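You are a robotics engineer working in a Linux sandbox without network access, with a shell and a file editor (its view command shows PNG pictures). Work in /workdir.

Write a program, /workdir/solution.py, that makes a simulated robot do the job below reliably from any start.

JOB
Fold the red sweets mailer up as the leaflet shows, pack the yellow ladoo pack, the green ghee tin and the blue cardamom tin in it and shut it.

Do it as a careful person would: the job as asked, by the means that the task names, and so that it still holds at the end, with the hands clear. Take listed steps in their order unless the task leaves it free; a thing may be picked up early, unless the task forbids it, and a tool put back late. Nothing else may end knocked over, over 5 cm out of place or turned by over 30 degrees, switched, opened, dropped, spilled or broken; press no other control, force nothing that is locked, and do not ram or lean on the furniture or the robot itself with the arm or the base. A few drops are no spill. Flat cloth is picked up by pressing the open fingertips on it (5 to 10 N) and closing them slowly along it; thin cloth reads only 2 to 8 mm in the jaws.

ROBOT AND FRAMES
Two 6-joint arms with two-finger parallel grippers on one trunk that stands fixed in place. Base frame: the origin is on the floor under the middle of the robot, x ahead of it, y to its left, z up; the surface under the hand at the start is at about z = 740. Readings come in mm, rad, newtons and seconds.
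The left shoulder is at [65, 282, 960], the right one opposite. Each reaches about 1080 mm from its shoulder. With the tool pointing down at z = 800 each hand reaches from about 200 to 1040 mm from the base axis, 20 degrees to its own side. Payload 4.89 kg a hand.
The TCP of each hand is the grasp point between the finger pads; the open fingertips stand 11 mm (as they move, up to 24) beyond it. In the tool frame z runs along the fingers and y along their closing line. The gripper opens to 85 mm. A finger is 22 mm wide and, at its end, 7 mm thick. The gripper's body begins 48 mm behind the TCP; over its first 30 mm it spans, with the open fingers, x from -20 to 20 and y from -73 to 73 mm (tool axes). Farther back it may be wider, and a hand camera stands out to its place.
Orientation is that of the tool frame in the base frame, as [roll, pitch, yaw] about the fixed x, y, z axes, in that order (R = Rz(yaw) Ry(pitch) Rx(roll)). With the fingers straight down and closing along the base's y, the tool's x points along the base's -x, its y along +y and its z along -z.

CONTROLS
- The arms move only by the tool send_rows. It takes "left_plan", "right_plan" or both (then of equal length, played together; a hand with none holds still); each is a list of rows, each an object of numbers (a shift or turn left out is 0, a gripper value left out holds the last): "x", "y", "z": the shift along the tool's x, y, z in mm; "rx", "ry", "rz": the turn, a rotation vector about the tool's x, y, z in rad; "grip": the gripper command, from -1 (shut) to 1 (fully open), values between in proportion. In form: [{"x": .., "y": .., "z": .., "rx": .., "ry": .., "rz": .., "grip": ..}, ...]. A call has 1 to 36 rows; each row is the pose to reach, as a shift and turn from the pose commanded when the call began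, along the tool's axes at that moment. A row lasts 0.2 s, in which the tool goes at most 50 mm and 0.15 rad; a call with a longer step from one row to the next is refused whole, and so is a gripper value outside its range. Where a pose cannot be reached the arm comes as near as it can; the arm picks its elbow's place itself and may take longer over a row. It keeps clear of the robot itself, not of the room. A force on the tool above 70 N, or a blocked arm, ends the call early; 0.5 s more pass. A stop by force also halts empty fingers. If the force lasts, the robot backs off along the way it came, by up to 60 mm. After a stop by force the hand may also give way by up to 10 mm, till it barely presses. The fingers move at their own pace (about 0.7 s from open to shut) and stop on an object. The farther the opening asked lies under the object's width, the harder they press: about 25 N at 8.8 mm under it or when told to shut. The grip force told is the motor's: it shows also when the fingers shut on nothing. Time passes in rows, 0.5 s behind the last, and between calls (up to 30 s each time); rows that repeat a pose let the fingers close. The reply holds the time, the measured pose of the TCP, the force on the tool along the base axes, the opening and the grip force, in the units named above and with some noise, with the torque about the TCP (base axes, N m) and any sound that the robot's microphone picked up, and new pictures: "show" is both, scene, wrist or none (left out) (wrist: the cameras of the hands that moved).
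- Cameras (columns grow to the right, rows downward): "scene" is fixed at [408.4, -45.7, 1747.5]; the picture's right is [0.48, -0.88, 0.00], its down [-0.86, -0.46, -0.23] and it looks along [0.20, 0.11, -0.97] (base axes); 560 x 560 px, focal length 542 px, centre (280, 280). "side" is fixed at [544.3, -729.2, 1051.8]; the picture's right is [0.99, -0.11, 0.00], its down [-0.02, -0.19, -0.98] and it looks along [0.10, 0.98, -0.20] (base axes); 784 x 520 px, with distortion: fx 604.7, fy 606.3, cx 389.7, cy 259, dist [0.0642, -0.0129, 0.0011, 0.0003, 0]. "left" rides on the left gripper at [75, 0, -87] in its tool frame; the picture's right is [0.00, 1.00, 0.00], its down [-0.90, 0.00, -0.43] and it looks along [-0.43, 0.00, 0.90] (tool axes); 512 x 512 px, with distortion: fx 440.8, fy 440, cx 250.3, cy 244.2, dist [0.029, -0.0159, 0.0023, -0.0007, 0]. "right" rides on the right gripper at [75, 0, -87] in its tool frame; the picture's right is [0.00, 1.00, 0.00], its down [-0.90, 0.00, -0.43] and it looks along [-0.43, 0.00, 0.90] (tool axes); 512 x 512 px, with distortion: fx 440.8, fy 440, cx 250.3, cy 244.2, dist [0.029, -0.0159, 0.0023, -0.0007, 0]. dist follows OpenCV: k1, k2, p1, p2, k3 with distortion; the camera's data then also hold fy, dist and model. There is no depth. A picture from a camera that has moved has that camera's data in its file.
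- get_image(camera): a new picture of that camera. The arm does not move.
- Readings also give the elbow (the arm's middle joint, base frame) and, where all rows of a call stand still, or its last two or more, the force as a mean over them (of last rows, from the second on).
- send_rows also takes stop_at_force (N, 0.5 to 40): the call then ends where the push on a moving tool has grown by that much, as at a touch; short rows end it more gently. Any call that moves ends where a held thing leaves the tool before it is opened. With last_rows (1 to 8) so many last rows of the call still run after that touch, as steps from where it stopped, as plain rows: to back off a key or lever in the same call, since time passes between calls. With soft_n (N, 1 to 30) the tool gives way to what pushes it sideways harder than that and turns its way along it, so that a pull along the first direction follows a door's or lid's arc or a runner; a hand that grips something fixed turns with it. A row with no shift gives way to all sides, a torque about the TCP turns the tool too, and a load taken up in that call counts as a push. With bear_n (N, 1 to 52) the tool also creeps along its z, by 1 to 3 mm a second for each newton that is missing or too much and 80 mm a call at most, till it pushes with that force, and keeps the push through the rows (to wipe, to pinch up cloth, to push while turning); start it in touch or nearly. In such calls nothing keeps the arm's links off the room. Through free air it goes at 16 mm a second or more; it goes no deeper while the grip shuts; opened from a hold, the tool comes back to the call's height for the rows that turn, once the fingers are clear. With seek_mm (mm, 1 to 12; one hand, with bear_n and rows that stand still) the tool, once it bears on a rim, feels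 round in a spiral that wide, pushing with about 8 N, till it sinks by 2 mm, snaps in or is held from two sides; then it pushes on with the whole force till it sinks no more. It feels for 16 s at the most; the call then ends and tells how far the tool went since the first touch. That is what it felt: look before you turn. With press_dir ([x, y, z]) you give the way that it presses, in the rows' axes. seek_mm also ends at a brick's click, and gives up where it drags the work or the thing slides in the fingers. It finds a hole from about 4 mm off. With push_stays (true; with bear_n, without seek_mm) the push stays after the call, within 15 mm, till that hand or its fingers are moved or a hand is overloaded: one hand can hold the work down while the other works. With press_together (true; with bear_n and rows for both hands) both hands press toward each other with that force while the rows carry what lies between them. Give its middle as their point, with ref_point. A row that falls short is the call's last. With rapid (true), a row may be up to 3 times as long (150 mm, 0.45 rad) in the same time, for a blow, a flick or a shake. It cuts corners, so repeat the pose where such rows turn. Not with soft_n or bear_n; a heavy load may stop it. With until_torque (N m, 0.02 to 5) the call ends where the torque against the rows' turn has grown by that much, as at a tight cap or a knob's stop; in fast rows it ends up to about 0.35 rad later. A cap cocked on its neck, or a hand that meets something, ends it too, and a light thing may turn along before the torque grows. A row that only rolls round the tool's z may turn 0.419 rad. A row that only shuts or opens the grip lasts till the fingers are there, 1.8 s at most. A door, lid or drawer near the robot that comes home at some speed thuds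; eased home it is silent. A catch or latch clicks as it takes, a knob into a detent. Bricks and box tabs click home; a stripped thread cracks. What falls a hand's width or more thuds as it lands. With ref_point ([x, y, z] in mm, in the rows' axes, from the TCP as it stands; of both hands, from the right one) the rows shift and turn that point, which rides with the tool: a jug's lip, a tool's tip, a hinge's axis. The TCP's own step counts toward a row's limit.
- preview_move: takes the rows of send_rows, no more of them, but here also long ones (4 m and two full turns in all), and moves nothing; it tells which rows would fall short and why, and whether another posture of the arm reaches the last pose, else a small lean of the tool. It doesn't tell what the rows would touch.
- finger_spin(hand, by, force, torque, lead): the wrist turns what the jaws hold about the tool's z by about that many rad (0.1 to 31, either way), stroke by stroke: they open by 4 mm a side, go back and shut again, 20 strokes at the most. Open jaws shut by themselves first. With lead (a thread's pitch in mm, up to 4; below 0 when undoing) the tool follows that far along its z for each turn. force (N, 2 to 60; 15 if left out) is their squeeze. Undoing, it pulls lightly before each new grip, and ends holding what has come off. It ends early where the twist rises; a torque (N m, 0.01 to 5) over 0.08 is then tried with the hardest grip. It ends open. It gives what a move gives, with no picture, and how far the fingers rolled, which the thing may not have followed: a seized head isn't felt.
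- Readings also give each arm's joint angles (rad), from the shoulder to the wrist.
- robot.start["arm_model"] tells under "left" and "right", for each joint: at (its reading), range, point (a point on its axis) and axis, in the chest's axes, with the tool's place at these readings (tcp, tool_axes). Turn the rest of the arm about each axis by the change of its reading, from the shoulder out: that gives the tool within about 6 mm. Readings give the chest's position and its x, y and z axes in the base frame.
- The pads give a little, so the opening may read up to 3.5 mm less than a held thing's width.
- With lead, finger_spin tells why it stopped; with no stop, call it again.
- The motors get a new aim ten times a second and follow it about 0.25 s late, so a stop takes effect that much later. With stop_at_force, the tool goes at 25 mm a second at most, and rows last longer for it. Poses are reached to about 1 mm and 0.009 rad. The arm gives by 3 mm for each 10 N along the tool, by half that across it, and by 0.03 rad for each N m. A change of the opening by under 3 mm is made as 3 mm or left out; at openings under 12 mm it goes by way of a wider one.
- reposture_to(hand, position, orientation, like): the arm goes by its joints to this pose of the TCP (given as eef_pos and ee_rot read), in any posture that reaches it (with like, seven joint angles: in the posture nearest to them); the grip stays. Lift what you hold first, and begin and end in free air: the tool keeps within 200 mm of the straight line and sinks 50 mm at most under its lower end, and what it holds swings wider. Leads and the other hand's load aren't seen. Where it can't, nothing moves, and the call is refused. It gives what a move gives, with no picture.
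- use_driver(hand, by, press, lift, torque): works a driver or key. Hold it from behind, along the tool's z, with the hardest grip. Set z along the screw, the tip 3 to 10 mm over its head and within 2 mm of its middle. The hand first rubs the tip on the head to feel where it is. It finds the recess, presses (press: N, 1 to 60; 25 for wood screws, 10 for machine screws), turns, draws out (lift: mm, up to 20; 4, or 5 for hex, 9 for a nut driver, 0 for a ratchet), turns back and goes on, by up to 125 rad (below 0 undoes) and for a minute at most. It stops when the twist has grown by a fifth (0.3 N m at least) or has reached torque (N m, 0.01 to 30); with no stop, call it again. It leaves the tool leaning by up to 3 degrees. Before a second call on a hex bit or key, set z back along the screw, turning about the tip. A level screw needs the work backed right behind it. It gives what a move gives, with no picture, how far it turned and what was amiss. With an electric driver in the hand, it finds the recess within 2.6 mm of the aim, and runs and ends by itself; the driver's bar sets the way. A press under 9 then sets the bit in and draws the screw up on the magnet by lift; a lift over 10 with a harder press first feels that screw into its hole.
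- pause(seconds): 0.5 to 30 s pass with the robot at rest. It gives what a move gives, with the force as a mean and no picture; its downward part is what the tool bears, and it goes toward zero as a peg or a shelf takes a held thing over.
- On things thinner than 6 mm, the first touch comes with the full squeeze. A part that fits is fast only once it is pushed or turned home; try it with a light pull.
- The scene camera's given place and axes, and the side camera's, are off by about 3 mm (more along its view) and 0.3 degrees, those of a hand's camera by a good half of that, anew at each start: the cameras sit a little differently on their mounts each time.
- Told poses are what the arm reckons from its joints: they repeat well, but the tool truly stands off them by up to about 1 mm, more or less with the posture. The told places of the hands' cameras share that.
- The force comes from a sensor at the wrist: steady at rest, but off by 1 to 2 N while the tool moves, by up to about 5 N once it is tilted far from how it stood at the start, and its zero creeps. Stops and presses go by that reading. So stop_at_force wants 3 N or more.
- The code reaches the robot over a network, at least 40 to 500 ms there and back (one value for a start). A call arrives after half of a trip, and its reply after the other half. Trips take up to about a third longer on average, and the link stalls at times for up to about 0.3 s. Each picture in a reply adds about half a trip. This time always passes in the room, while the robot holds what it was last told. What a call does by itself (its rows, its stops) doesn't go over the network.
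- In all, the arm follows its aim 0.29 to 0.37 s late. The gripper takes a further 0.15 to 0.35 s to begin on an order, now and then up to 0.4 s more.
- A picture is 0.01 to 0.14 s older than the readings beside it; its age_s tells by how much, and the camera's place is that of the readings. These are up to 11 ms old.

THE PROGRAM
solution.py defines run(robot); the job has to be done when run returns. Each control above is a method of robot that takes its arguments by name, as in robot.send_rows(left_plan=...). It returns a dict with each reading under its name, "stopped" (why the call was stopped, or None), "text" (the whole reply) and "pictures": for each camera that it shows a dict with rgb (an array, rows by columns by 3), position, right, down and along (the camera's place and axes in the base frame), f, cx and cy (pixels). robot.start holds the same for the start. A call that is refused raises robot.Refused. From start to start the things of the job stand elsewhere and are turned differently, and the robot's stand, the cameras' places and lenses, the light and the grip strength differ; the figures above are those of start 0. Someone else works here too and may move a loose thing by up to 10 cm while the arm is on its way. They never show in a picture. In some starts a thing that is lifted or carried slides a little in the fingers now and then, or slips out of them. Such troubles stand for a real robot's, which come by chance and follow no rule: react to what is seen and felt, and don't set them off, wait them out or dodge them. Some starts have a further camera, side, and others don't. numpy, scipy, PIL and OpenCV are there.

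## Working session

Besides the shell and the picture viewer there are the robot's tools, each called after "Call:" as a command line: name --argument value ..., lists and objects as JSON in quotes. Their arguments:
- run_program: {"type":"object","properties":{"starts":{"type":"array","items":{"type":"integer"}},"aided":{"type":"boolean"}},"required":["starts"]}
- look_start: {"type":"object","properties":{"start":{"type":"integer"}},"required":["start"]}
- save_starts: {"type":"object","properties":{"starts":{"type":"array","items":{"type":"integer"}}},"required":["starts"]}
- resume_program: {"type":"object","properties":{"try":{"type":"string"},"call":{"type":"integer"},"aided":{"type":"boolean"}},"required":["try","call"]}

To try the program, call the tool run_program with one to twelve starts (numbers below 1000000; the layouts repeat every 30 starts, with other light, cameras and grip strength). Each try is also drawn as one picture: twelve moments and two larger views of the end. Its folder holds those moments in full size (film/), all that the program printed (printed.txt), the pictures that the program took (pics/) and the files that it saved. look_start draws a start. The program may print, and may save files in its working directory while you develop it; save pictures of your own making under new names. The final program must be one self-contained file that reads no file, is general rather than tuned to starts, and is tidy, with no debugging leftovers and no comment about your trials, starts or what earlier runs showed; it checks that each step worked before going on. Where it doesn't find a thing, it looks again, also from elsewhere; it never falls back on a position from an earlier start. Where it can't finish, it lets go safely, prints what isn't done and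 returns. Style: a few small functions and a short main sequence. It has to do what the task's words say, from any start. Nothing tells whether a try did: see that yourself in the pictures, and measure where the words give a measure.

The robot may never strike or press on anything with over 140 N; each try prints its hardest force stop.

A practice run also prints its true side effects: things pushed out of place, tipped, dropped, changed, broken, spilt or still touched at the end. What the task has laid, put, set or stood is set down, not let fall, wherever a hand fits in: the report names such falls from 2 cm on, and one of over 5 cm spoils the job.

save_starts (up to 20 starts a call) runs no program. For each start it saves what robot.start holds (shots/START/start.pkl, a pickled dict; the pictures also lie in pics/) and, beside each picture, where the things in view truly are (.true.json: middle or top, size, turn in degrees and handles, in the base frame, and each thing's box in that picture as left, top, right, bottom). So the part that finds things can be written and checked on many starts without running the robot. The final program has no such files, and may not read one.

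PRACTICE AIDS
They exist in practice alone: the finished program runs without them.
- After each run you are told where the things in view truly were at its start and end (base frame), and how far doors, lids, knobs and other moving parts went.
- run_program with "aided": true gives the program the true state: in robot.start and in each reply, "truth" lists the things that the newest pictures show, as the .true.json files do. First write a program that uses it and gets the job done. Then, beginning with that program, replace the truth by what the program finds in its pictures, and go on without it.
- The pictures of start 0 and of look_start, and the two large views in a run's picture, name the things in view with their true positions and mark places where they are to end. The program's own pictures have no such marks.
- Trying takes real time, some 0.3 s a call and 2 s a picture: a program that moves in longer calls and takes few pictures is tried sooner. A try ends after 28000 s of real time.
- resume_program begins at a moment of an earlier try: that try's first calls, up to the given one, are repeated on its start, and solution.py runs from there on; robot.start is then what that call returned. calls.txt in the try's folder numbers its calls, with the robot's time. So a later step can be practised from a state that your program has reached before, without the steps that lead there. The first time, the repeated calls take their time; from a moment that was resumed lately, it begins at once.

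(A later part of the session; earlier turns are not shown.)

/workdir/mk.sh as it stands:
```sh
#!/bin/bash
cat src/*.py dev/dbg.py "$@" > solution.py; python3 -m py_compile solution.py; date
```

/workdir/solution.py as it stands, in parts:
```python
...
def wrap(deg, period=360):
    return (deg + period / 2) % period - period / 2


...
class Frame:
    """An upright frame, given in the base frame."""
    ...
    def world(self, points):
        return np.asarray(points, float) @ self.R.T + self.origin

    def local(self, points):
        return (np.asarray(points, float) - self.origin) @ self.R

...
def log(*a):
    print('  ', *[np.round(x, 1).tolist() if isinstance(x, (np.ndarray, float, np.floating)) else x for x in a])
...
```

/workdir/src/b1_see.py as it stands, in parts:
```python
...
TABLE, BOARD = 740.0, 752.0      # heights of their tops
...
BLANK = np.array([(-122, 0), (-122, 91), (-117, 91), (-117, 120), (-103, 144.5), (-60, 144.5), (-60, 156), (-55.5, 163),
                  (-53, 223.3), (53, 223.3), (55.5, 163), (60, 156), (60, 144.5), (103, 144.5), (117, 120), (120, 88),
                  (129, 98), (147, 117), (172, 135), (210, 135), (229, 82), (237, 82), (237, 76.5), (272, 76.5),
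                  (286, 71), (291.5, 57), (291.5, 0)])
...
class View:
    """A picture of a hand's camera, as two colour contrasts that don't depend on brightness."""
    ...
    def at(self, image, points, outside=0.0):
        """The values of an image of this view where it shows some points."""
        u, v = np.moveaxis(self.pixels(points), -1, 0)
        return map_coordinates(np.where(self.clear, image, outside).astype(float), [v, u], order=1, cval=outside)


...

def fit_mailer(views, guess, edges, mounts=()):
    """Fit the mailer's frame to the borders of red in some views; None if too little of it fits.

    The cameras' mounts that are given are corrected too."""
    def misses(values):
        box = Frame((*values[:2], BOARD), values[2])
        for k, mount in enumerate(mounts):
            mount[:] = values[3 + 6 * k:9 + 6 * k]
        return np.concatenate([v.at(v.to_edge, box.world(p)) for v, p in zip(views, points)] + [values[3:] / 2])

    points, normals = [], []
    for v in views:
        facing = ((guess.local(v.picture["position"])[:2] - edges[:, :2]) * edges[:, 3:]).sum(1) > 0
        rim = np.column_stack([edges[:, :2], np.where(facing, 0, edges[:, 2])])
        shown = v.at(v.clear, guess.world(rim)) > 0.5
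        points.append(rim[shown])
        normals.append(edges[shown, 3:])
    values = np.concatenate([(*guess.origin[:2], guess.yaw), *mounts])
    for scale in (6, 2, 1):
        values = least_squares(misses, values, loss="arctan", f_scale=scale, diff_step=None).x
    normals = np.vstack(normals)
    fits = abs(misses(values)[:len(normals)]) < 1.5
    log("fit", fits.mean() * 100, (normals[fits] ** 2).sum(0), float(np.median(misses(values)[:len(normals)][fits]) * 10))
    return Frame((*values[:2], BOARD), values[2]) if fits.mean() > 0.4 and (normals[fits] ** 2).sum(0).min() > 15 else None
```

Call:
run_program --starts '[1,5,8,11,15,21,25]' --aided true

```text
start 1: the program ran to its end; ended at 51 s after 32 calls; force stops 0; side effects: none; picture: runs/044_start1/film.png
truly, at the start (base frame, mm): red sweets mailer middle [537.0, 248.0, 753.0], turned -150.0 degrees; yellow ladoo pack middle [626.0, -101.0, 770.0], turned 171.0 degrees; red sweets mailer inside top [539.0, 245.0, 755.0], turned -150.0 degrees; green ghee tin middle [472.0, -160.0, 770.0], turned 9.0 degrees; blue cardamom tin middle [402.0, 13.0, 767.0], turned 16.0 degrees; red sweets mailer left front ear middle [593.0, 384.0, 753.0], turned to -0.0 degrees (shut 90.0, open 0.0); red sweets mailer front wall middle [492.0, 326.0, 753.0], turned to 0.0 degrees (shut 90.0, open 0.0); red sweets mailer left outer wall middle [646.0, 311.0, 753.0], turned to 0.0 degrees (shut 90.0, open 0.0); red sweets mailer left wall top middle [676.0, 328.0, 753.0], turned to -0.0 degrees (shut 90.0, open 0.0); red sweets mailer left inner wall middle [706.0, 345.0, 753.0], turned to -0.0 degrees (shut 90.0, open 0.0); red sweets mailer left back ear middle [683.0, 229.0, 753.0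], turned to 0.0 degrees (shut 90.0, open 0.0); red sweets mailer back wall middle [583.0, 170.0, 753.0], turned to -0.0 degrees (shut 90.0, open 0.0); pale packing board middle [545.0, 159.0, 746.0], turned -90.0 degrees; red sweets mailer right front ear middle [392.0, 267.0, 753.0], turned to -0.0 degrees (shut 90.0, open 0.0); red sweets mailer right outer wall middle [429.0, 186.0, 753.0], turned to 0.0 degrees (shut 90.0, open 0.0); red sweets mailer right lid wing middle [536.0, 40.0, 753.0], turned to 0.0 degrees (shut 90.0, open 0.0)
truly, at the end (base frame, mm): red sweets mailer middle [479.0, 239.0, 753.0], turned -89.0 degrees; yellow ladoo pack middle [626.0, -101.0, 770.0], turned 171.0 degrees; red sweets mailer inside top [483.0, 239.0, 755.0], turned -89.0 degrees; green ghee tin middle [472.0, -160.0, 770.0], turned 9.0 degrees; blue cardamom tin middle [404.0, 4.0, 767.0], turned 4.0 degrees; red sweets mailer right inner wall middle [482.0, 45.0, 754.0], turned to 0.0 degrees (shut 90.0, open 0.0); red sweets mailer left inner wall middle [477.0, 433.0, 754.0], turned to 0.0 degrees (shut 90.0, open 0.0); red sweets mailer right wall top middle [481.0, 79.0, 754.0], turned to 0.0 degrees (shut 90.0, open 0.0); red sweets mailer left wall top middle [477.0, 399.0, 753.0], turned to 0.0 degrees (shut 90.0, open 0.0); red sweets mailer right outer wall middle [481.0, 114.0, 753.0], turned to 0.0 degrees (shut 90.0, open 0.0); red sweets mailer left outer wall middle [478.0, 364.0, 753.0], turned to -0.0 degrees (shut 90.0, open 0.0); red sweets mailer right front ear middle [392.0, 122.0, 754.0], turned to 0.0 degrees (shut 90.0, open 0.0); red sweets mailer right back ear middle [570.0, 124.0, 754.0], turned to 0.0 degrees (shut 90.0, open 0.0);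 red sweets mailer left back ear middle [567.0, 356.0, 754.0], turned to 0.0 degrees (shut 90.0, open 0.0); red sweets mailer left front ear middle [389.0, 354.0, 754.0], turned to 0.0 degrees (shut 90.0, open 0.0); pale packing board middle [545.0, 159.0, 746.0], turned -90.0 degrees
truly, parts that move: red sweets mailer left front ear turns from 90 (shut) to 0 (open) degrees: -0 at the start, -0 to -0 on the way, 0 at the end; red sweets mailer front wall turns from 90 (shut) to 0 (open) degrees: 0 at the start, 0 to 0 on the way, 0 at the end; red sweets mailer left outer wall turns from 90 (shut) to 0 (open) degrees: 0 at the start, 0 to 0 on the way, -0 at the end; red sweets mailer left wall top turns from 90 (shut) to 0 (open) degrees: -0 at the start, -0 to -0 on the way, 0 at the end; red sweets mailer left inner wall turns from 90 (shut) to 0 (open) degrees: -0 at the start, -0 to -0 on the way, 0 at the end; red sweets mailer left back ear turns from 90 (shut) to 0 (open) degrees: 0 at the start, 0 to 0.2 on the way, 0 at the end; red sweets mailer back wall turns from 90 (shut) to 0 (open) degrees: -0 at the start, -0 to -0 on the way, -0 at the end; red sweets mailer right front ear turns from 90 (shut) to 0 (open) degrees: -0 at the start, -0 to -0 on the way, 0 at the end
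   blank 87.69999694824219
   fit 76.5 [375.1, 227.9] 0.0
   board 64.80000305175781
board 544.0 159.0 from [538.27348919 250.3935223  752.        ] -60.004417826701115 to [479.75 239.   752.  ] 1.0
   corner [1, 1, 0] -60.0 1.0
[18] caught
[19] slid
   blank 84.5
   fit 50.9 [209.0, 121.0] 0.5
now [478.04173792 241.65775999 752.        ] 0.05087931492155594 miss [-2.  3.  0.] -1
t 51.0

start 5: the program ran to its end; ended at 60 s after 32 calls; force stops 0; side effects: none; picture: runs/044_start5/film.png
truly, at the start (base frame, mm): red sweets mailer middle [439.0, 138.0, 753.0], turned -90.0 degrees; yellow ladoo pack middle [607.0, -160.0, 770.0], turned 36.0 degrees; red sweets mailer inside top [443.0, 138.0, 755.0], turned -90.0 degrees; green ghee tin middle [496.0, -148.0, 770.0], turned 122.0 degrees; blue cardamom tin middle [432.0, -302.0, 759.0], turned 179.0 degrees; red sweets mailer back wall middle [529.0, 139.0, 753.0], turned to -0.0 degrees (shut 90.0, open 0.0); red sweets mailer lid middle [618.0, 139.0, 753.0], turned to 0.0 degrees (shut 90.0, open 0.0); red sweets mailer left back ear middle [527.0, 255.0, 753.0], turned to 0.0 degrees (shut 90.0, open 0.0); red sweets mailer left lid wing middle [618.0, 245.0, 753.0], turned to 0.0 degrees (shut 90.0, open 0.0); pale packing board middle [522.0, 64.0, 746.0], turned -90.0 degrees; red sweets mailer right inner wall middle [440.0, -56.0, 753.0], turned to -0.0 degrees (shut 90.0, open 0.0); red sweets mailer right back ear middle [529.0, 22.0, 753.0], turned to 0.0 degrees (shut 90.0, open 0.0); red sweets mailer left outer wall middle [438.0, 263.0, 753.0], turned to 0.0 degrees (shut 90.0, open 0.0); red sweets mailer right lid wing middle [620.0, 34.0, 753.0], turned to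 0.0 degrees (shut 90.0, open 0.0); red sweets mailer tuck flap middle [703.0, 140.0, 753.0], turned to 0.0 degrees (shut 90.0, open 0.0); red sweets mailer right wall top middle [440.0, -22.0, 753.0], turned to -0.0 degrees (shut 90.0, open 0.0)
truly, at the end (base frame, mm): red sweets mailer middle [456.0, 144.0, 753.0], turned -89.0 degrees; yellow ladoo pack middle [607.0, -160.0, 770.0], turned 36.0 degrees; red sweets mailer inside top [460.0, 144.0, 755.0], turned -89.0 degrees; green ghee tin middle [496.0, -148.0, 770.0], turned 122.0 degrees; blue cardamom tin middle [432.0, -302.0, 759.0], turned 179.0 degrees; red sweets mailer right inner wall middle [459.0, -51.0, 754.0], turned to 0.0 degrees (shut 90.0, open 0.0); red sweets mailer left inner wall middle [452.0, 338.0, 754.0], turned to -0.0 degrees (shut 90.0, open 0.0); red sweets mailer right wall top middle [459.0, -16.0, 753.0], turned to 0.0 degrees (shut 90.0, open 0.0); red sweets mailer left wall top middle [453.0, 303.0, 754.0], turned to -0.0 degrees (shut 90.0, open 0.0); red sweets mailer right outer wall middle [458.0, 19.0, 753.0], turned to -0.0 degrees (shut 90.0, open 0.0); red sweets mailer left outer wall middle [453.0, 269.0, 753.0], turned to 0.0 degrees (shut 90.0, open 0.0); red sweets mailer right back ear middle [547.0, 29.0, 754.0], turned to 0.0 degrees (shut 90.0, open 0.0); red sweets mailer right front ear middle [369.0, 26.0, 753.0], turned to -0.0 degrees (shut 90.0, open 0.0); red sweets mailer left back ear middle [543.0, 261.0, 754.0], turned to 0.1 degrees (shut 90.0, open 0.0); red sweets mailer left front ear middle [364.0, 258.0, 753.0], turned to 0.0 degrees (shut 90.0, open 0.0); pale packing board middle [522.0, 64.0, 746.0], turned -90.0 degrees
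truly, parts that move: red sweets mailer back wall turns from 90 (shut) to 0 (open) degrees: -0 at the start, -0 to -0 on the way, -0 at the end; red sweets mailer lid turns from 90 (shut) to 0 (open) degrees: 0 at the start, 0 to 0 on the way, 0 at the end; red sweets mailer left back ear turns from 90 (shut) to 0 (open) degrees: 0 at the start, 0 to 0.1 on the way, 0.1 at the end; red sweets mailer left lid wing turns from 90 (shut) to 0 (open) degrees: 0 at the start, 0 to 0 on the way, 0 at the end; red sweets mailer right inner wall turns from 90 (shut) to 0 (open) degrees: -0 at the start, -0 to -0 on the way, 0 at the end; red sweets mailer right back ear turns from 90 (shut) to 0 (open) degrees: 0 at the start, 0 to 0 on the way, 0 at the end; red sweets mailer left outer wall turns from 90 (shut) to 0 (open) degrees: 0 at the start, 0 to 0 on the way, 0 at the end; red sweets mailer right lid wing turns from 90 (shut) to 0 (open) degrees: 0 at the start, 0 to 0 on the way, 0 at the end
   blank 84.0
   fit 70.9 [305.0, 244.0] -2.8
   board 59.099998474121094
board 523.0 66.0 from [441.5221207  140.10473654 752.        ] 0.44883775805754506 to [461. 146. 752.] 0.0
   corner [1, 1, 0] 0.4 -0.0
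[18] caught
[19] slid
   blank 82.19999694824219
   fit 48.1 [186.9, 122.1] -2.8
now [457.74559707 145.97648644 752.        ] 1.0999981096267077 miss [-3. -0.  0.] 1
t 58.4

start 8: the program ran to its end; ended at 49 s after 32 calls; force stops 0; side effects: none; picture: runs/044_start8/film.png
truly, at the start (base frame, mm): red sweets mailer middle [441.0, 75.0, 753.0], turned -90.0 degrees; yellow ladoo pack middle [386.0, -351.0, 768.0], turned -128.0 degrees; red sweets mailer inside top [445.0, 75.0, 755.0], turned -90.0 degrees; green ghee tin middle [553.0, -235.0, 770.0], turned -85.0 degrees; blue cardamom tin middle [539.0, -327.0, 767.0], turned 112.0 degrees; red sweets mailer back wall middle [532.0, 75.0, 753.0], turned to -0.0 degrees (shut 90.0, open 0.0); red sweets mailer lid middle [620.0, 75.0, 753.0], turned to 0.0 degrees (shut 90.0, open 0.0); pale packing board middle [524.0, 0.0, 746.0], turned -90.0 degrees; red sweets mailer right back ear middle [530.0, -41.0, 753.0], turned to 0.0 degrees (shut 90.0, open 0.0); red sweets mailer right lid wing middle [621.0, -30.0, 753.0], turned to 0.0 degrees (shut 90.0, open 0.0); red sweets mailer left back ear middle [530.0, 191.0, 753.0], turned to 0.0 degrees (shut 90.0, open 0.0); red sweets mailer left lid wing middle [621.0, 181.0, 753.0], turned to 0.0 degrees (shut 90.0, open 0.0); red sweets mailer tuck flap middle [706.0, 75.0, 753.0], turned to 0.0 degrees (shut 90.0, open 0.0); red sweets mailer right outer wall middle [441.0, -50.0, 753.0], turned to 0.0 degrees (shut 90.0, open 0.0); red sweets mailer right wall top middle [441.0, -85.0, 753.0], turned to -0.0 degrees (shut 90.0, open 0.0); red sweets mailer left outer wall middle [441.0, 200.0, 753.0], turned to 0.0 degrees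 (shut 90.0, open 0.0)
truly, at the end (base frame, mm): red sweets mailer middle [462.0, 80.0, 753.0], turned -90.0 degrees; yellow ladoo pack middle [386.0, -351.0, 768.0], turned -128.0 degrees; red sweets mailer inside top [466.0, 80.0, 755.0], turned -90.0 degrees; green ghee tin middle [553.0, -235.0, 770.0], turned -85.0 degrees; blue cardamom tin middle [539.0, -327.0, 767.0], turned 112.0 degrees; red sweets mailer right inner wall middle [461.0, -114.0, 753.0], turned to 0.0 degrees (shut 90.0, open 0.0); red sweets mailer left inner wall middle [462.0, 274.0, 754.0], turned to -0.0 degrees (shut 90.0, open 0.0); red sweets mailer right wall top middle [462.0, -80.0, 753.0], turned to 0.0 degrees (shut 90.0, open 0.0); red sweets mailer left wall top middle [462.0, 240.0, 754.0], turned to -0.0 degrees (shut 90.0, open 0.0); red sweets mailer right outer wall middle [462.0, -45.0, 753.0], turned to -0.0 degrees (shut 90.0, open 0.0); red sweets mailer left outer wall middle [462.0, 205.0, 754.0], turned to 0.0 degrees (shut 90.0, open 0.0); red sweets mailer right back ear middle [551.0, -36.0, 753.0], turned to 0.0 degrees (shut 90.0, open 0.0); red sweets mailer left back ear middle [551.0, 196.0, 754.0], turned to 0.3 degrees (shut 90.0, open 0.0); red sweets mailer right front ear middle [372.0, -36.0, 754.0], turned to 0.0 degrees (shut 90.0, open 0.0); red sweets mailer left front ear middle [373.0, 196.0, 753.0], turned to 0.0 degrees (shut 90.0, open 0.0); pale packing board middle [524.0, 0.0, 746.0], turned -90.0 degrees
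truly, parts that move: red sweets mailer back wall turns from 90 (shut) to 0 (open) degrees: -0 at the start, -0 to -0 on the way, -0 at the end; red sweets mailer lid turns from 90 (shut) to 0 (open) degrees: 0 at the start, 0 to 0 on the way, 0 at the end; red sweets mailer right back ear turns from 90 (shut) to 0 (open) degrees: 0 at the start, 0 to 0 on the way, 0 at the end; red sweets mailer right lid wing turns from 90 (shut) to 0 (open) degrees: 0 at the start, 0 to 0 on the way, 0 at the end; red sweets mailer left back ear turns from 90 (shut) to 0 (open) degrees: 0 at the start, 0 to 0.3 on the way, 0.3 at the end; red sweets mailer left lid wing turns from 90 (shut) to 0 (open) degrees: 0 at the start, 0 to 0 on the way, 0 at the end; red sweets mailer tuck flap turns from 90 (shut) to 0 (open) degrees: 0 at the start, 0 to 0 on the way, 0 at the end; red sweets mailer right outer wall turns from 90 (shut) to 0 (open) degrees: 0 at the start, 0 to 0 on the way, -0 at the end
   blank 88.5
   fit 62.4 [285.9, 231.1] -1.5
   board 60.099998474121094
board 526.0 0.0 from [441.96494191  75.23735528 752.        ] 0.3502172601339287 to [463.775  80.    752.   ] 0.1
   corner [1, 1, 0] 0.4 0.1
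[18] caught
[19] slid
   blank 86.0
   fit 57.8 [206.9, 174.1] -2.2
now [463.2514057  79.7985301 752.       ] 0.01060496762856165 miss [-1. -0.  0.] 0
t 48.3

start 11: the program ran to its end; ended at 47 s after 32 calls; force stops 0; side effects: none; picture: runs/044_start11/film.png
truly, at the start (base frame, mm): red sweets mailer middle [552.0, 186.0, 753.0], turned -91.0 degrees; yellow ladoo pack middle [718.0, -103.0, 770.0], turned 78.0 degrees; red sweets mailer inside top [556.0, 186.0, 755.0], turned -91.0 degrees; green ghee tin middle [605.0, -98.0, 770.0], turned -152.0 degrees; blue cardamom tin middle [699.0, -244.0, 762.0], turned -26.0 degrees; red sweets mailer left wall top middle [555.0, 346.0, 753.0], turned to -0.0 degrees (shut 90.0, open 0.0); red sweets mailer left outer wall middle [554.0, 311.0, 753.0], turned to 0.0 degrees (shut 90.0, open 0.0); red sweets mailer left inner wall middle [555.0, 380.0, 753.0], turned to -0.0 degrees (shut 90.0, open 0.0); red sweets mailer left back ear middle [643.0, 301.0, 753.0], turned to 0.0 degrees (shut 90.0, open 0.0); red sweets mailer left front ear middle [465.0, 304.0, 753.0], turned to -0.0 degrees (shut 90.0, open 0.0); red sweets mailer left lid wing middle [734.0, 289.0, 753.0], turned to 0.0 degrees (shut 90.0, open 0.0); red sweets mailer back wall middle [643.0, 185.0, 753.0], turned to -0.0 degrees (shut 90.0, open 0.0); red sweets mailer front wall middle [462.0, 188.0, 753.0], turned to 0.0 degrees (shut 90.0, open 0.0); red sweets mailer lid middle [732.0, 183.0, 753.0], turned to 0.0 degrees (shut 90.0, open 0.0); pale packing board middle [634.0, 110.0, 746.0], turned -91.0 degrees; red sweets mailer right inner wall middle [549.0, -8.0, 753.0], turned to -0.0 degrees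 (shut 90.0, open 0.0)
truly, at the end (base frame, mm): red sweets mailer middle [559.0, 185.0, 753.0], turned -85.0 degrees; yellow ladoo pack middle [718.0, -103.0, 770.0], turned 78.0 degrees; red sweets mailer inside top [563.0, 185.0, 755.0], turned -85.0 degrees; green ghee tin middle [605.0, -98.0, 770.0], turned -152.0 degrees; blue cardamom tin middle [699.0, -244.0, 762.0], turned -26.0 degrees; red sweets mailer left inner wall middle [542.0, 378.0, 754.0], turned to 0.0 degrees (shut 90.0, open 0.0); red sweets mailer right inner wall middle [577.0, -9.0, 754.0], turned to 0.0 degrees (shut 90.0, open 0.0); red sweets mailer left wall top middle [545.0, 344.0, 753.0], turned to 0.0 degrees (shut 90.0, open 0.0); red sweets mailer right wall top middle [574.0, 25.0, 753.0], turned to 0.0 degrees (shut 90.0, open 0.0); red sweets mailer left outer wall middle [548.0, 309.0, 753.0], turned to -0.0 degrees (shut 90.0, open 0.0); red sweets mailer right outer wall middle [570.0, 60.0, 753.0], turned to -0.0 degrees (shut 90.0, open 0.0); red sweets mailer left back ear middle [638.0, 308.0, 754.0], turned to 0.0 degrees (shut 90.0, open 0.0); red sweets mailer left front ear middle [460.0, 292.0, 753.0], turned to 0.0 degrees (shut 90.0, open 0.0); red sweets mailer right back ear middle [658.0, 77.0, 754.0], turned to 0.0 degrees (shut 90.0, open 0.0); red sweets mailer right front ear middle [481.0, 61.0, 753.0], turned to -0.0 degrees (shut 90.0, open 0.0); pale packing board middle [634.0, 110.0, 746.0], turned -91.0 degrees
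truly, parts that move: red sweets mailer left wall top turns from 90 (shut) to 0 (open) degrees: -0 at the start, -0 to -0 on the way, 0 at the end; red sweets mailer left outer wall turns from 90 (shut) to 0 (open) degrees: 0 at the start, 0 to 0 on the way, -0 at the end; red sweets mailer left inner wall turns from 90 (shut) to 0 (open) degrees: -0 at the start, -0 to -0 on the way, 0 at the end; red sweets mailer left back ear turns from 90 (shut) to 0 (open) degrees: 0 at the start, 0 to 0 on the way, 0 at the end; red sweets mailer left front ear turns from 90 (shut) to 0 (open) degrees: -0 at the start, -0 to -0 on the way, 0 at the end; red sweets mailer left lid wing turns from 90 (shut) to 0 (open) degrees: 0 at the start, 0 to 0 on the way, 0 at the end; red sweets mailer back wall turns from 90 (shut) to 0 (open) degrees: -0 at the start, -0 to -0 on the way, -0 at the end; red sweets mailer front wall turns from 90 (shut) to 0 (open) degrees: 0 at the start, 0 to 0 on the way, 0 at the end
   blank 86.5
   fit 89.7 [405.6, 322.4] -0.1
   board 65.30000305175781
board 634.0 105.0 from [552.54617674 185.03611379 752.        ] -0.8591609660942212 to [559.625 185.    752.   ] 5.5
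   corner [1, 1, 0] -0.9 5.5
[18] caught
[19] slid
   blank 86.0999984741211
   fit 70.7 [254.0, 197.0] -1.8
now [559.91299871 183.83948755 752.        ] 5.09867990712588 miss [ 0. -1.  0.] 0
t 46.4

start 15: the program ran to its end; ended at 72 s after 39 calls; force stops 0; side effects: none; picture: runs/044_start15/film.png
truly, at the start (base frame, mm): red sweets mailer middle [532.0, 87.0, 753.0], turned 177.0 degrees; yellow ladoo pack middle [560.0, -316.0, 770.0], turned 100.0 degrees; red sweets mailer inside top [532.0, 83.0, 755.0], turned 177.0 degrees; green ghee tin middle [401.0, -297.0, 770.0], turned -107.0 degrees; blue cardamom tin middle [400.0, -220.0, 767.0], turned 162.0 degrees; red sweets mailer front wall middle [537.0, 177.0, 753.0], turned to 0.0 degrees (shut 90.0, open 0.0); red sweets mailer back wall middle [527.0, -4.0, 753.0], turned to -0.0 degrees (shut 90.0, open 0.0); red sweets mailer left outer wall middle [657.0, 80.0, 753.0], turned to -0.0 degrees (shut 90.0, open 0.0); pale packing board middle [524.0, 0.0, 746.0], turned -90.0 degrees; red sweets mailer left front ear middle [653.0, 169.0, 753.0], turned to -0.0 degrees (shut 90.0, open 0.0); red sweets mailer left back ear middle [643.0, -9.0, 753.0], turned to 0.0 degrees (shut 90.0, open 0.0); red sweets mailer left wall top middle [692.0, 78.0, 753.0], turned to -0.0 degrees (shut 90.0, open 0.0); red sweets mailer right outer wall middle [407.0, 94.0, 753.0], turned to 0.0 degrees (shut 90.0, open 0.0); red sweets mailer right front ear middle [421.0, 183.0, 753.0], turned to -0.0 degrees (shut 90.0, open 0.0); red sweets mailer right back ear middle [411.0, 5.0, 753.0], turned to 0.0 degrees (shut 90.0, open 0.0); red sweets mailer left inner wall middle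 [726.0, 76.0, 753.0], turned to -0.0 degrees (shut 90.0, open 0.0)
truly, at the end (base frame, mm): red sweets mailer middle [461.0, 79.0, 753.0], turned -90.0 degrees; yellow ladoo pack middle [560.0, -316.0, 770.0], turned 100.0 degrees; red sweets mailer inside top [465.0, 79.0, 755.0], turned -90.0 degrees; green ghee tin middle [401.0, -297.0, 770.0], turned -107.0 degrees; blue cardamom tin middle [400.0, -220.0, 767.0], turned 162.0 degrees; red sweets mailer right inner wall middle [460.0, -115.0, 754.0], turned to 0.0 degrees (shut 90.0, open 0.0); red sweets mailer left inner wall middle [462.0, 274.0, 754.0], turned to 0.0 degrees (shut 90.0, open 0.0); red sweets mailer right wall top middle [460.0, -80.0, 754.0], turned to 0.0 degrees (shut 90.0, open 0.0); red sweets mailer left wall top middle [462.0, 239.0, 753.0], turned to 0.0 degrees (shut 90.0, open 0.0); red sweets mailer right outer wall middle [460.0, -46.0, 753.0], turned to 0.0 degrees (shut 90.0, open 0.0); red sweets mailer left outer wall middle [462.0, 204.0, 753.0], turned to -0.0 degrees (shut 90.0, open 0.0); red sweets mailer right front ear middle [371.0, -36.0, 753.0], turned to -0.0 degrees (shut 90.0, open 0.0); red sweets mailer left back ear middle [551.0, 195.0, 754.0], turned to 0.1 degrees (shut 90.0, open 0.0); red sweets mailer left front ear middle [372.0, 196.0, 753.0], turned to 0.0 degrees (shut 90.0, open 0.0); red sweets mailer right back ear middle [550.0, -37.0, 754.0], turned to 0.0 degrees (shut 90.0, open 0.0); pale packing board middle [524.0, 0.0, 746.0], turned -90.0 degrees
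truly, parts that move: red sweets mailer front wall turns from 90 (shut) to 0 (open) degrees: 0 at the start, 0 to 0 on the way, 0 at the end; red sweets mailer back wall turns from 90 (shut) to 0 (open) degrees: -0 at the start, -0 to -0 on the way, -0 at the end; red sweets mailer left outer wall turns from 90 (shut) to 0 (open) degrees: -0 at the start, -0 to -0 on the way, -0 at the end; red sweets mailer left front ear turns from 90 (shut) to 0 (open) degrees: -0 at the start, -0 to -0 on the way, 0 at the end; red sweets mailer left back ear turns from 90 (shut) to 0 (open) degrees: 0 at the start, 0 to 0.1 on the way, 0.1 at the end; red sweets mailer left wall top turns from 90 (shut) to 0 (open) degrees: -0 at the start, -0 to -0 on the way, 0 at the end; red sweets mailer right outer wall turns from 90 (shut) to 0 (open) degrees: 0 at the start, 0 to 0 on the way, 0 at the end; red sweets mailer right front ear turns from 90 (shut) to 0 (open) degrees: -0 at the start, -0 to -0 on the way, -0 at the end
   blank 87.9000015258789
   fit 71.9 [394.8, 207.2] -3.8
   board 51.400001525878906
board 523.0 0.0 from [526.51182739  87.75443008 752.        ] -93.30269585183777 to [461.  80. 752.] 0.0
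   corner [-1, -1, 0] -93.3 -46.7
[18] caught
[19] slid
   blank 88.69999694824219
   fit 55.3 [215.1, 157.9] -0.3
now [477.26870772  97.17446855 752.        ] -47.07118479136186 miss [-4. -0.  0.] 0
   corner [1, 1, 0] -47.1 0.0
[25] caught
[26] slid
   blank 80.80000305175781
   fit 46.0 [170.8, 131.2] 0.0
now [458.25033776  81.41620579 752.        ] -1.0718445334496527 miss [-3.  1.  0.] -1
t 72.0

start 21: the program ran to its end; ended at 77 s after 39 calls; force stops 0; side effects: none; picture: runs/044_start21/film.png
truly, at the start (base frame, mm): red sweets mailer middle [660.0, 258.0, 753.0], turned -35.0 degrees; yellow ladoo pack middle [737.0, -28.0, 770.0], turned 30.0 degrees; red sweets mailer inside top [662.0, 261.0, 755.0], turned -35.0 degrees; green ghee tin middle [544.0, -75.0, 770.0], turned 16.0 degrees; blue cardamom tin middle [590.0, 17.0, 767.0], turned -123.0 degrees; red sweets mailer left back ear middle [617.0, 398.0, 753.0], turned to 0.0 degrees (shut 90.0, open 0.0); red sweets mailer left wall top middle [529.0, 351.0, 753.0], turned to -0.0 degrees (shut 90.0, open 0.0); red sweets mailer left outer wall middle [558.0, 330.0, 753.0], turned to 0.0 degrees (shut 90.0, open 0.0); red sweets mailer left inner wall middle [501.0, 371.0, 753.0], turned to -0.0 degrees (shut 90.0, open 0.0); red sweets mailer left lid wing middle [678.0, 466.0, 753.0], turned to 0.0 degrees (shut 90.0, open 0.0); red sweets mailer back wall middle [712.0, 332.0, 753.0], turned to -0.0 degrees (shut 90.0, open 0.0); red sweets mailer left front ear middle [513.0, 253.0, 753.0], turned to -0.0 degrees (shut 90.0, open 0.0); red sweets mailer lid middle [764.0, 404.0, 753.0], turned to 0.0 degrees (shut 90.0, open 0.0); red sweets mailer right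 front ear middle [702.0, 118.0, 753.0], turned to -0.0 degrees (shut 90.0, open 0.0); pale packing board middle [674.0, 128.0, 746.0], turned -90.0 degrees; red sweets mailer front wall middle [607.0, 184.0, 753.0], turned to 0.0 degrees (shut 90.0, open 0.0)
truly, at the end (base frame, mm): red sweets mailer middle [594.0, 206.0, 753.0], turned -82.0 degrees; yellow ladoo pack middle [737.0, -28.0, 770.0], turned 30.0 degrees; red sweets mailer inside top [598.0, 206.0, 755.0], turned -82.0 degrees; green ghee tin middle [544.0, -75.0, 770.0], turned 16.0 degrees; blue cardamom tin middle [547.0, 7.0, 767.0], turned -111.0 degrees; red sweets mailer right inner wall middle [620.0, 13.0, 754.0], turned to 0.0 degrees (shut 90.0, open 0.0); red sweets mailer left inner wall middle [569.0, 398.0, 754.0], turned to -0.0 degrees (shut 90.0, open 0.0); red sweets mailer right wall top middle [616.0, 47.0, 753.0], turned to 0.0 degrees (shut 90.0, open 0.0); red sweets mailer left wall top middle [573.0, 364.0, 753.0], turned to 0.0 degrees (shut 90.0, open 0.0); red sweets mailer right outer wall middle [611.0, 82.0, 753.0], turned to -0.0 degrees (shut 90.0, open 0.0); red sweets mailer left outer wall middle [578.0, 330.0, 753.0], turned to 0.0 degrees (shut 90.0, open 0.0); red sweets mailer right front ear middle [521.0, 79.0, 754.0], turned to 0.0 degrees (shut 90.0, open 0.0); red sweets mailer right back ear middle [698.0, 102.0, 754.0], turned to 0.0 degrees (shut 90.0, open 0.0); red sweets mailer left back ear middle [668.0, 333.0, 753.0], turned to 0.0 degrees (shut 90.0, open 0.0); red sweets mailer left front ear middle [491.0, 309.0, 753.0], turned to -0.0 degrees (shut 90.0, open 0.0); pale packing board middle [674.0, 128.0, 746.0], turned -90.0 degrees
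truly, parts that move: red sweets mailer left back ear turns from 90 (shut) to 0 (open) degrees: 0 at the start, 0 to 0 on the way, 0 at the end; red sweets mailer left wall top turns from 90 (shut) to 0 (open) degrees: -0 at the start, -0 to -0 on the way, 0 at the end; red sweets mailer left outer wall turns from 90 (shut) to 0 (open) degrees: 0 at the start, 0 to 0 on the way, 0 at the end; red sweets mailer left inner wall turns from 90 (shut) to 0 (open) degrees: -0 at the start, -0 to -0 on the way, -0 at the end; red sweets mailer left lid wing turns from 90 (shut) to 0 (open) degrees: 0 at the start, 0 to 0 on the way, 0 at the end; red sweets mailer back wall turns from 90 (shut) to 0 (open) degrees: -0 at the start, -0 to -0 on the way, 0 at the end; red sweets mailer left front ear turns from 90 (shut) to 0 (open) degrees: -0 at the start, -0 to -0 on the way, -0 at the end; red sweets mailer lid turns from 90 (shut) to 0 (open) degrees: 0 at the start, 0 to 0 on the way, 0 at the end
   blank 71.4000015258789
   fit 87.3 [279.1, 208.9] -1.2
   board 71.0999984741211
board 673.0 126.0 from [658.36093704 259.20033904 752.        ] 54.42637980344544 to [594.2375 206.     752.    ] 7.45
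   corner [1, 1, 0] 54.4 7.5
[18] caught
[19] slid
   blank 83.19999694824219
   fit 62.0 [235.5, 152.5] -1.0
now [631.26323948 207.98239382 752.        ] 21.187943269145944 miss [37.  2.  0.] 14
   corner [-1, 1, 0] 21.2 7.4
[25] caught
[26] slid
   blank 81.80000305175781
   fit 59.7 [253.9, 133.1] -1.0
now [594.2580717  207.58221508 752.        ] 7.5772075188615045 miss [0. 2. 0.] 0
t 76.2

start 25: the program ran to its end; ended at 64 s after 39 calls; force stops 0; side effects: none; picture: runs/044_start25/film.png
truly, at the start (base frame, mm): red sweets mailer middle [425.0, 196.0, 753.0], turned -90.0 degrees; yellow ladoo pack middle [633.0, -75.0, 770.0], turned -118.0 degrees; red sweets mailer inside top [429.0, 196.0, 755.0], turned -90.0 degrees; green ghee tin middle [513.0, -193.0, 764.0], turned -117.0 degrees; blue cardamom tin middle [391.0, -162.0, 767.0], turned 63.0 degrees; red sweets mailer left lid wing middle [604.0, 302.0, 753.0], turned to 0.0 degrees (shut 90.0, open 0.0); red sweets mailer tuck flap middle [689.0, 197.0, 753.0], turned to 0.0 degrees (shut 90.0, open 0.0); red sweets mailer lid middle [604.0, 196.0, 753.0], turned to 0.0 degrees (shut 90.0, open 0.0); red sweets mailer left back ear middle [513.0, 312.0, 753.0], turned to 0.0 degrees (shut 90.0, open 0.0); red sweets mailer back wall middle [515.0, 196.0, 753.0], turned to -0.0 degrees (shut 90.0, open 0.0); pale packing board middle [534.0, 163.0, 746.0], turned -90.0 degrees; red sweets mailer right lid wing middle [605.0, 91.0, 753.0], turned to 0.0 degrees (shut 90.0, open 0.0); teal t-shirt middle [878.0, 490.0, 775.0], its own corners (two of the hem, then the upper outer ends) [[797.0, 495.0, 742.0], [873.0, 513.0, 741.0], [894.0, 392.0, 741.0], [817.0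, 563.0, 743.0]], the middle of its top edge [970.0, 437.0, 742.0], 17% lying open; mailer leaflet middle [873.0, 71.0, 873.0], turned -91.0 degrees; red sweets mailer left outer wall middle [424.0, 321.0, 753.0], turned to 0.0 degrees (shut 90.0, open 0.0); red sweets mailer left wall top middle [424.0, 355.0, 753.0], turned to -0.0 degrees (shut 90.0, open 0.0)
truly, at the end (base frame, mm): red sweets mailer middle [465.0, 232.0, 753.0], turned -89.0 degrees; yellow ladoo pack middle [633.0, -75.0, 770.0], turned -118.0 degrees; red sweets mailer inside top [469.0, 232.0, 755.0], turned -89.0 degrees; green ghee tin middle [513.0, -193.0, 764.0], turned -117.0 degrees; blue cardamom tin middle [391.0, -162.0, 767.0], turned 63.0 degrees; red sweets mailer right inner wall middle [469.0, 38.0, 754.0], turned to -0.0 degrees (shut 90.0, open 0.0); red sweets mailer left inner wall middle [462.0, 426.0, 754.0], turned to -0.0 degrees (shut 90.0, open 0.0); red sweets mailer right wall top middle [468.0, 72.0, 754.0], turned to 0.1 degrees (shut 90.0, open 0.0); red sweets mailer left wall top middle [462.0, 392.0, 754.0], turned to 0.0 degrees (shut 90.0, open 0.0); red sweets mailer right outer wall middle [468.0, 107.0, 754.0], turned to 0.0 degrees (shut 90.0, open 0.0); red sweets mailer left outer wall middle [463.0, 357.0, 754.0], turned to 0.0 degrees (shut 90.0, open 0.0); red sweets mailer left front ear middle [374.0, 347.0, 754.0], turned to 0.0 degrees (shut 90.0, open 0.0); red sweets mailer right front ear middle [378.0, 114.0, 753.0], turned to 0.0 degrees (shut 90.0, open 0.0); red sweets mailer right back ear middle [557.0, 118.0, 753.0], turned to 0.0 degrees (shut 90.0, open 0.0); red sweets mailer left back ear middle [552.0, 350.0, 754.0], turned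 to 0.2 degrees (shut 90.0, open 0.0); pale packing board middle [534.0, 163.0, 746.0], turned -90.0 degrees
truly, parts that move: red sweets mailer left lid wing turns from 90 (shut) to 0 (open) degrees: 0 at the start, 0 to 0 on the way, 0 at the end; red sweets mailer tuck flap turns from 90 (shut) to 0 (open) degrees: 0 at the start, 0 to 0 on the way, 0 at the end; red sweets mailer lid turns from 90 (shut) to 0 (open) degrees: 0 at the start, 0 to 0 on the way, 0 at the end; red sweets mailer left back ear turns from 90 (shut) to 0 (open) degrees: 0 at the start, 0 to 0.2 on the way, 0.2 at the end; red sweets mailer back wall turns from 90 (shut) to 0 (open) degrees: -0 at the start, -0 to -0 on the way, 0 at the end; red sweets mailer right lid wing turns from 90 (shut) to 0 (open) degrees: 0 at the start, 0 to 0 on the way, 0 at the end; red sweets mailer left outer wall turns from 90 (shut) to 0 (open) degrees: 0 at the start, 0 to 0 on the way, 0 at the end; red sweets mailer left wall top turns from 90 (shut) to 0 (open) degrees: -0 at the start, -0 to -0 on the way, 0 at the end
   blank 77.9000015258789
   fit 85.0 [368.6, 262.4] -3.8
   board 61.20000076293945
board 532.0 162.0 from [421.97534608 194.92946944 752.        ] 0.2902341813658072 to [469.1  234.55 752.  ] 0.4
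   corner [1, 1, 0] 0.3 0.4
[18] caught
[19] slid
   blank 81.19999694824219
   fit 67.9 [298.5, 136.5] -2.7
now [451.20368665 221.38408285 752.        ] 1.5867845734200325 miss [-18. -13.   0.] 1
   corner [1, 1, 0] 1.6 0.4
[25] caught
[26] slid
   blank 82.4000015258789
   fit 66.5 [300.6, 136.4] -3.5
now [463.88357392 233.17129414 752.        ] 1.287816619804634 miss [-5. -1.  0.] 1
t 63.1
```

```bash
cd /workdir
cat > dev/tv2.py <<'E'
import pickle,numpy as np,sys,time,glob
sys.path.insert(0,'/workdir')
import solution as S
L=[]
S.log=lambda *a:L.append(' '.join(str(np.round(x,0).astype(int).tolist()) if not isinstance(x,str) else x for x in a))
np.set_printoptions(precision=1,suppress=True,linewidth=200)
for d in sorted(glob.glob('runs/04[34]_start*')):
    sh=pickle.load(open(d+'/shots.pkl','rb')); L.clear(); t=time.time()
    M={'left':np.zeros(6),'right':np.zeros(6)}
    cal=[x for x in sh if x['label'] in('cal1','cal0','park')]
    V=[S.View(x['pic'],M[x['cam']]) for x in cal]
    m=cal[-1]['truth']['M']; g=S.Frame((*m['centre'][:2],752),m['yaw']+90)
    e=lambda b:None if b is None else np.r_[b.origin[:2]-g.origin[:2],S.wrap(b.yaw-g.yaw)]
    raw=[e(S.fit_mailer([v],g,S.FLAT)) for v in V[-2:]]
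    b=S.fit_mailer(V,g,S.FLAT,list(M.values())); l=L[-1]
    print(d[5:],'raw',*raw,'joint',e(b),l,M['left'],M['right'],round(time.time()-t,1))
    g=b; L.clear()
    print('      single',*[e(S.fit_mailer([v],g,S.SIDE_FLAPS)) for v in V[-2:]],L)
E
python3 dev/tv2.py
```

```text
043_start14 raw [-3.1 -1.5 -0.1] [-1.5  1.7  0.2] joint [0.4 0.3 0.2] fit 86 [430, 409] -1 [-2.9  1.2  1.2  0.   1.   2.7] [  6.    1.9  -2.4   0.1 -16.2   0.4] 1.1
      single [-0.3  0.3 -0.1] [-0.3 -0.1  0.1] ['fit 99 [40, 34] 0', 'fit 99 [40, 34] -3']
044_start1 raw [-0.1 -0.9 -0.3] [ 2.3 -2.9  0.4] joint [ 0.1  0.9 -0.4] fit 72 [411, 297] -1 [-2.   0.5  1.3 -3.8  5.3 -1.3] [ 10.5   0.2  -1.9   0.6 -48.2  -0.7] 1.9
      single [-0.8  0.2 -0.2] [-2.  -3.9  0.7] ['fit 96 [40, 32] -1', 'fit 97 [40, 33] -3']
044_start11 raw [ 2.1 -1.   0.2] [ 1.7 -0.2 -0.5] joint [ 0.2 -0.8 -0.1] fit 86 [434, 404] -2 [-1.3  1.3  0.1  2.5  7.5 -4.7] [ 1.4  2.5 -2.5  4.  -7.1 -4.7] 1.4
      single [-0.7  0.4 -0.2] [ 0.1 -0.6 -0. ] ['fit 97 [40, 33] 0', 'fit 96 [40, 32] -2']
044_start15 raw [-4.7  1.6 -0.8] [-0.2  1.3 -0.1] joint [-1.7  1.  -0.4] fit 82 [440, 365] -2 [-4.8  0.3 -1.8 -0.   9.8  0.7] [  0.5   3.5   0.7   7.4 -10.3  -0.5] 1.5
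      single [-1.4  0.7 -0.4] [-0.9 -1.5  0.3] ['fit 97 [40, 33] -2', 'fit 99 [40, 34] -1']
044_start21 raw [-2.2 -1.7 -0.9] [2.3 1.3 0.1] joint [ 0.3 -0.2 -0.2] fit 82 [421, 381] -2 [-2.1  1.8 -0.4  0.8  5.2  4.5] [  2.1   3.1  -2.9   3.3 -15.9   4.8] 1.8
      single [-0.7  0.5 -0.2] [-1.1 -0.9  0.3] ['fit 97 [40, 33] -1', 'fit 89 [34, 33] -1']
044_start25 raw [ 0.8  1.5 -0.4] [0.2 0.5 0.2] joint [-0.2 -0.1  0.2] fit 76 [433, 315] -1 [-8.3  0.6 -2.  -0.7 34.6  3.3] [  2.4   1.5  -0.1   3.  -10.1  -1.1] 2.1
      single [-0.7  2.2 -0.3] [-0.7 -0.4  0.2] ['fit 99 [40, 34] -2', 'fit 97 [40, 33] -2']
044_start5 raw [-3.5 -0.7 -0.8] [-4.8 -0.6  1.9] joint [-0.4 -0.   0. ] fit 82 [435, 374] -2 [-2.8  1.2 -2.6 -1.5  7.2  0.1] [  3.7   1.5  -7.5   1.  -12.6  -0.3] 1.6
      single [-1.5  0.8 -0.4] [-1.6 -1.   0.5] ['fit 97 [40, 33] -1', 'fit 97 [40, 33] -1']
044_start8 raw [ 1.3  0.7 -0.2] [ 0.9 -1.4  0.8] joint [ 1.  -0.5  0.2] fit 79 [426, 348] -2 [-2.9  0.  -4.8 -1.1 12.2  6. ] [ 1.  -0.8 -3.6 -3.5 -8.5  5.1] 1.9
      single [-1.5  0.8 -0.4] [-1.2 -0.7  0.4] ['fit 97 [40, 33] 1', 'fit 99 [40, 34] -2']
```

```bash
cd /workdir && python3 - <<'E'
p='src/b1_see.py'; s=open(p).read()
a=s.index("def fit_mailer")
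s=s[:a]+'''def fit_mailer(views, guess, edges, mounts=()):
    """Fit the mailer's frame to the borders of red in some views; None if too little of it fits.

    The cameras' mounts that are given are corrected too."""
    def misses(values, scale):
        box = Frame((*values[:2], BOARD), values[2])
        for k, mount in enumerate(mounts):
            mount[:] = values[3 + 6 * k:9 + 6 * k]
        off = np.concatenate([v.at(v.to_edge, box.world(p)) for v, p in zip(views, points)])
        return np.concatenate([np.tanh(off / scale) * scale, values[3:]])

    points, normals = [], []
    for v in views:
        facing = ((guess.local(v.picture["position"])[:2] - edges[:, :2]) * edges[:, 3:]).sum(1) > 0
        rim = np.column_stack([edges[:, :2], np.where(facing, 0, edges[:, 2])])
        shown = v.at(v.clear, guess.world(rim)) > 0.5
        points.append(rim[shown])
        normals += list(edges[shown, 3:])
    values = np.concatenate([(*guess.origin[:2], guess.yaw), *mounts])
    for scale in (15, 5, 1.5):
        values = least_squares(misses, values, args=(scale,)).x
    fits = abs(misses(values, 15)[:len(normals)]) < 1.5
    log("fit", fits.mean() * 100, (np.array(normals)[fits] ** 2).sum(0), float(np.median(misses(values, 15)[:len(normals)][fits]) * 10))
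    found = fits.mean() > 0.35 and (np.array(normals)[fits] ** 2).sum(0).min() > 15
    return Frame((*values[:2], BOARD), values[2]) if found else None
'''
open(p,'w').write(s)
E
./mk.sh dev/m4.py; cat > dev/tv3.py <<'E'
import pickle,numpy as np,sys,time,glob,cv2
sys.path.insert(0,'/workdir')
import solution as S
from PIL import Image
S.log=lambda *a:None
np.set_printoptions(precision=1,suppress=True,linewidth=200)
K=4; xs,ys=np.arange(-135,305,1/K),np.arange(235,-235,-1/K)
G=np.stack(np.broadcast_arrays(xs[None],ys[:,None],1.5),-1); acc=0;n=0
for d in sorted(glob.glob('runs/04[34]_start*')):
    sh=pickle.load(open(d+'/shots.pkl','rb'))
    M={'left':np.zeros(6),'right':np.zeros(6)}
    k=max(i for i,x in enumerate(sh) if x['label']=='slid')-1
    V=[S.View(x['pic'],M[x['cam']]) for x in sh[k:]]
    m=sh[-1]['truth']['M']; g=S.Frame((*m['centre'][:2],752),m['yaw']+90)
    b=S.fit_mailer(V,g,S.FLAT,list(M.values()))
    print(d[5:],np.r_[b.origin[:2]-g.origin[:2],S.wrap(b.yaw-g.yaw)],M['left'],M['right'])
    for v in V:
        P=b.world(G); w=v.at(v.clear,P); acc=acc+w*v.at(v.green<S.RED,P); n=n+w
A=acc/(n+1e-6); A=(A+A[::-1])/2
im=cv2.cvtColor((A*255).astype('u1'),cv2.COLOR_GRAY2RGB)
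cv2.polylines(im,[np.round(np.c_[(S.BLANK[:,0]+135)*K,(235-S.BLANK[:,1])*K]).astype(int)],False,(255,0,0),1)
Image.fromarray(im[:235*K]).save('v/a.png')
cs,_=cv2.findContours((A>0.5).astype('u1'),cv2.RETR_EXTERNAL,cv2.CHAIN_APPROX_NONE)
p=cv2.approxPolyDP(max(cs,key=cv2.contourArea),2.0,True)[:,0]
print([(round(x/K-135,1),round(235-y/K,1)) for x,y in p.tolist() if y<235*K])
E
python3 dev/tv3.py
```

```text
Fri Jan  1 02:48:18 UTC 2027
043_start14 [0.5 0.3 0.2] [-1.3  1.4  1.2  0.7 -4.3  0.6] [-0.   2.2 -2.4  1.2  3.6  5.2]
044_start1 [ 0.1  0.8 -0.4] [ 0.5  1.6  1.1 -0.1 -2.7 -3.2] [-3.3 -0.4 -4.  -1.3 -0.6  1.1]
044_start11 [ 0.3 -0.8 -0.1] [ 2.   0.9  0.   1.4 -3.9 -5.3] [-1.2  1.7 -2.4  1.4  1.4 -1.8]
044_start15 [-1.6  1.  -0.3] [-0.6 -0.1 -1.6 -1.6 -4.3 -1.7] [-2.5  1.8  0.4  2.1 -0.7  0.1]
044_start21 [ 0.2 -0.4 -0.2] [-0.2  1.7 -0.3  0.2 -0.5  1.8] [-2.6  2.6 -2.5  1.3  0.1  6. ]
044_start25 [-0.1  0.4  0.2] [ 3.1  1.1 -3.1  0.6 -3.3 -2.8] [-0.6  0.8 -0.5  0.1 -0.7  1. ]
044_start5 [-0.4  0.1  0. ] [ 1.5  1.6 -3.  -0.5 -7.7 -3.4] [-0.3  1.4 -7.7  1.   0.4  1.2]
044_start8 [ 1.  -0.3  0.2] [ 0.8  0.3 -4.4 -1.3  0.2  3.4] [-3.7  0.  -4.3 -0.6  7.9  7.1]
[(-51.2, 224.2), (-52.8, 223.2), (-56.0, 160.0), (-57.0, 158.0), (-60.0, 156.2), (-61.0, 142.0), (-63.0, 142.2), (-66.5, 145.0), (-103.0, 145.0), (-105.2, 143.0), (-118.0, 119.0), (-119.5, 93.8), (-122.0, 88.5), (-122.2, 13.2), (-120.8, 10.8), (-116.8, 9.2), (-113.2, 6.0), (-111.8, 2.2), (293.0, 52.5), (291.5, 62.0), (287.5, 69.2), (284.0, 72.5), (278.5, 75.5), (269.0, 77.2), (239.8, 77.2), (237.2, 78.0), (234.5, 82.2), (230.0, 83.2), (226.8, 88.5), (210.8, 134.0), (208.8, 135.2), (174.5, 135.8), (169.2, 134.0), (157.0, 126.5), (147.2, 119.2), (136.2, 109.0), (129.5, 100.0), (125.8, 92.0), (124.5, 87.2), (123.5, 86.2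), (119.2, 93.2), (117.5, 119.5), (107.2, 138.8), (103.5, 144.2), (97.0, 145.0), (66.5, 144.8), (62.5, 141.8), (61.0, 142.0), (60.0, 156.0), (57.0, 157.8), (56.0, 159.5), (53.2, 222.2), (52.5, 223.5), (44.0, 224.0), (40.8, 226.0), (38.5, 225.0), (24.0, 225.0), (22.0, 226.2), (17.8, 224.0), (-18.5, 224.2), (-21.0, 226.2), (-24.8, 225.0), (-38.8, 225.2), (-40.2, 226.2), (-44.0, 224.2)]
```

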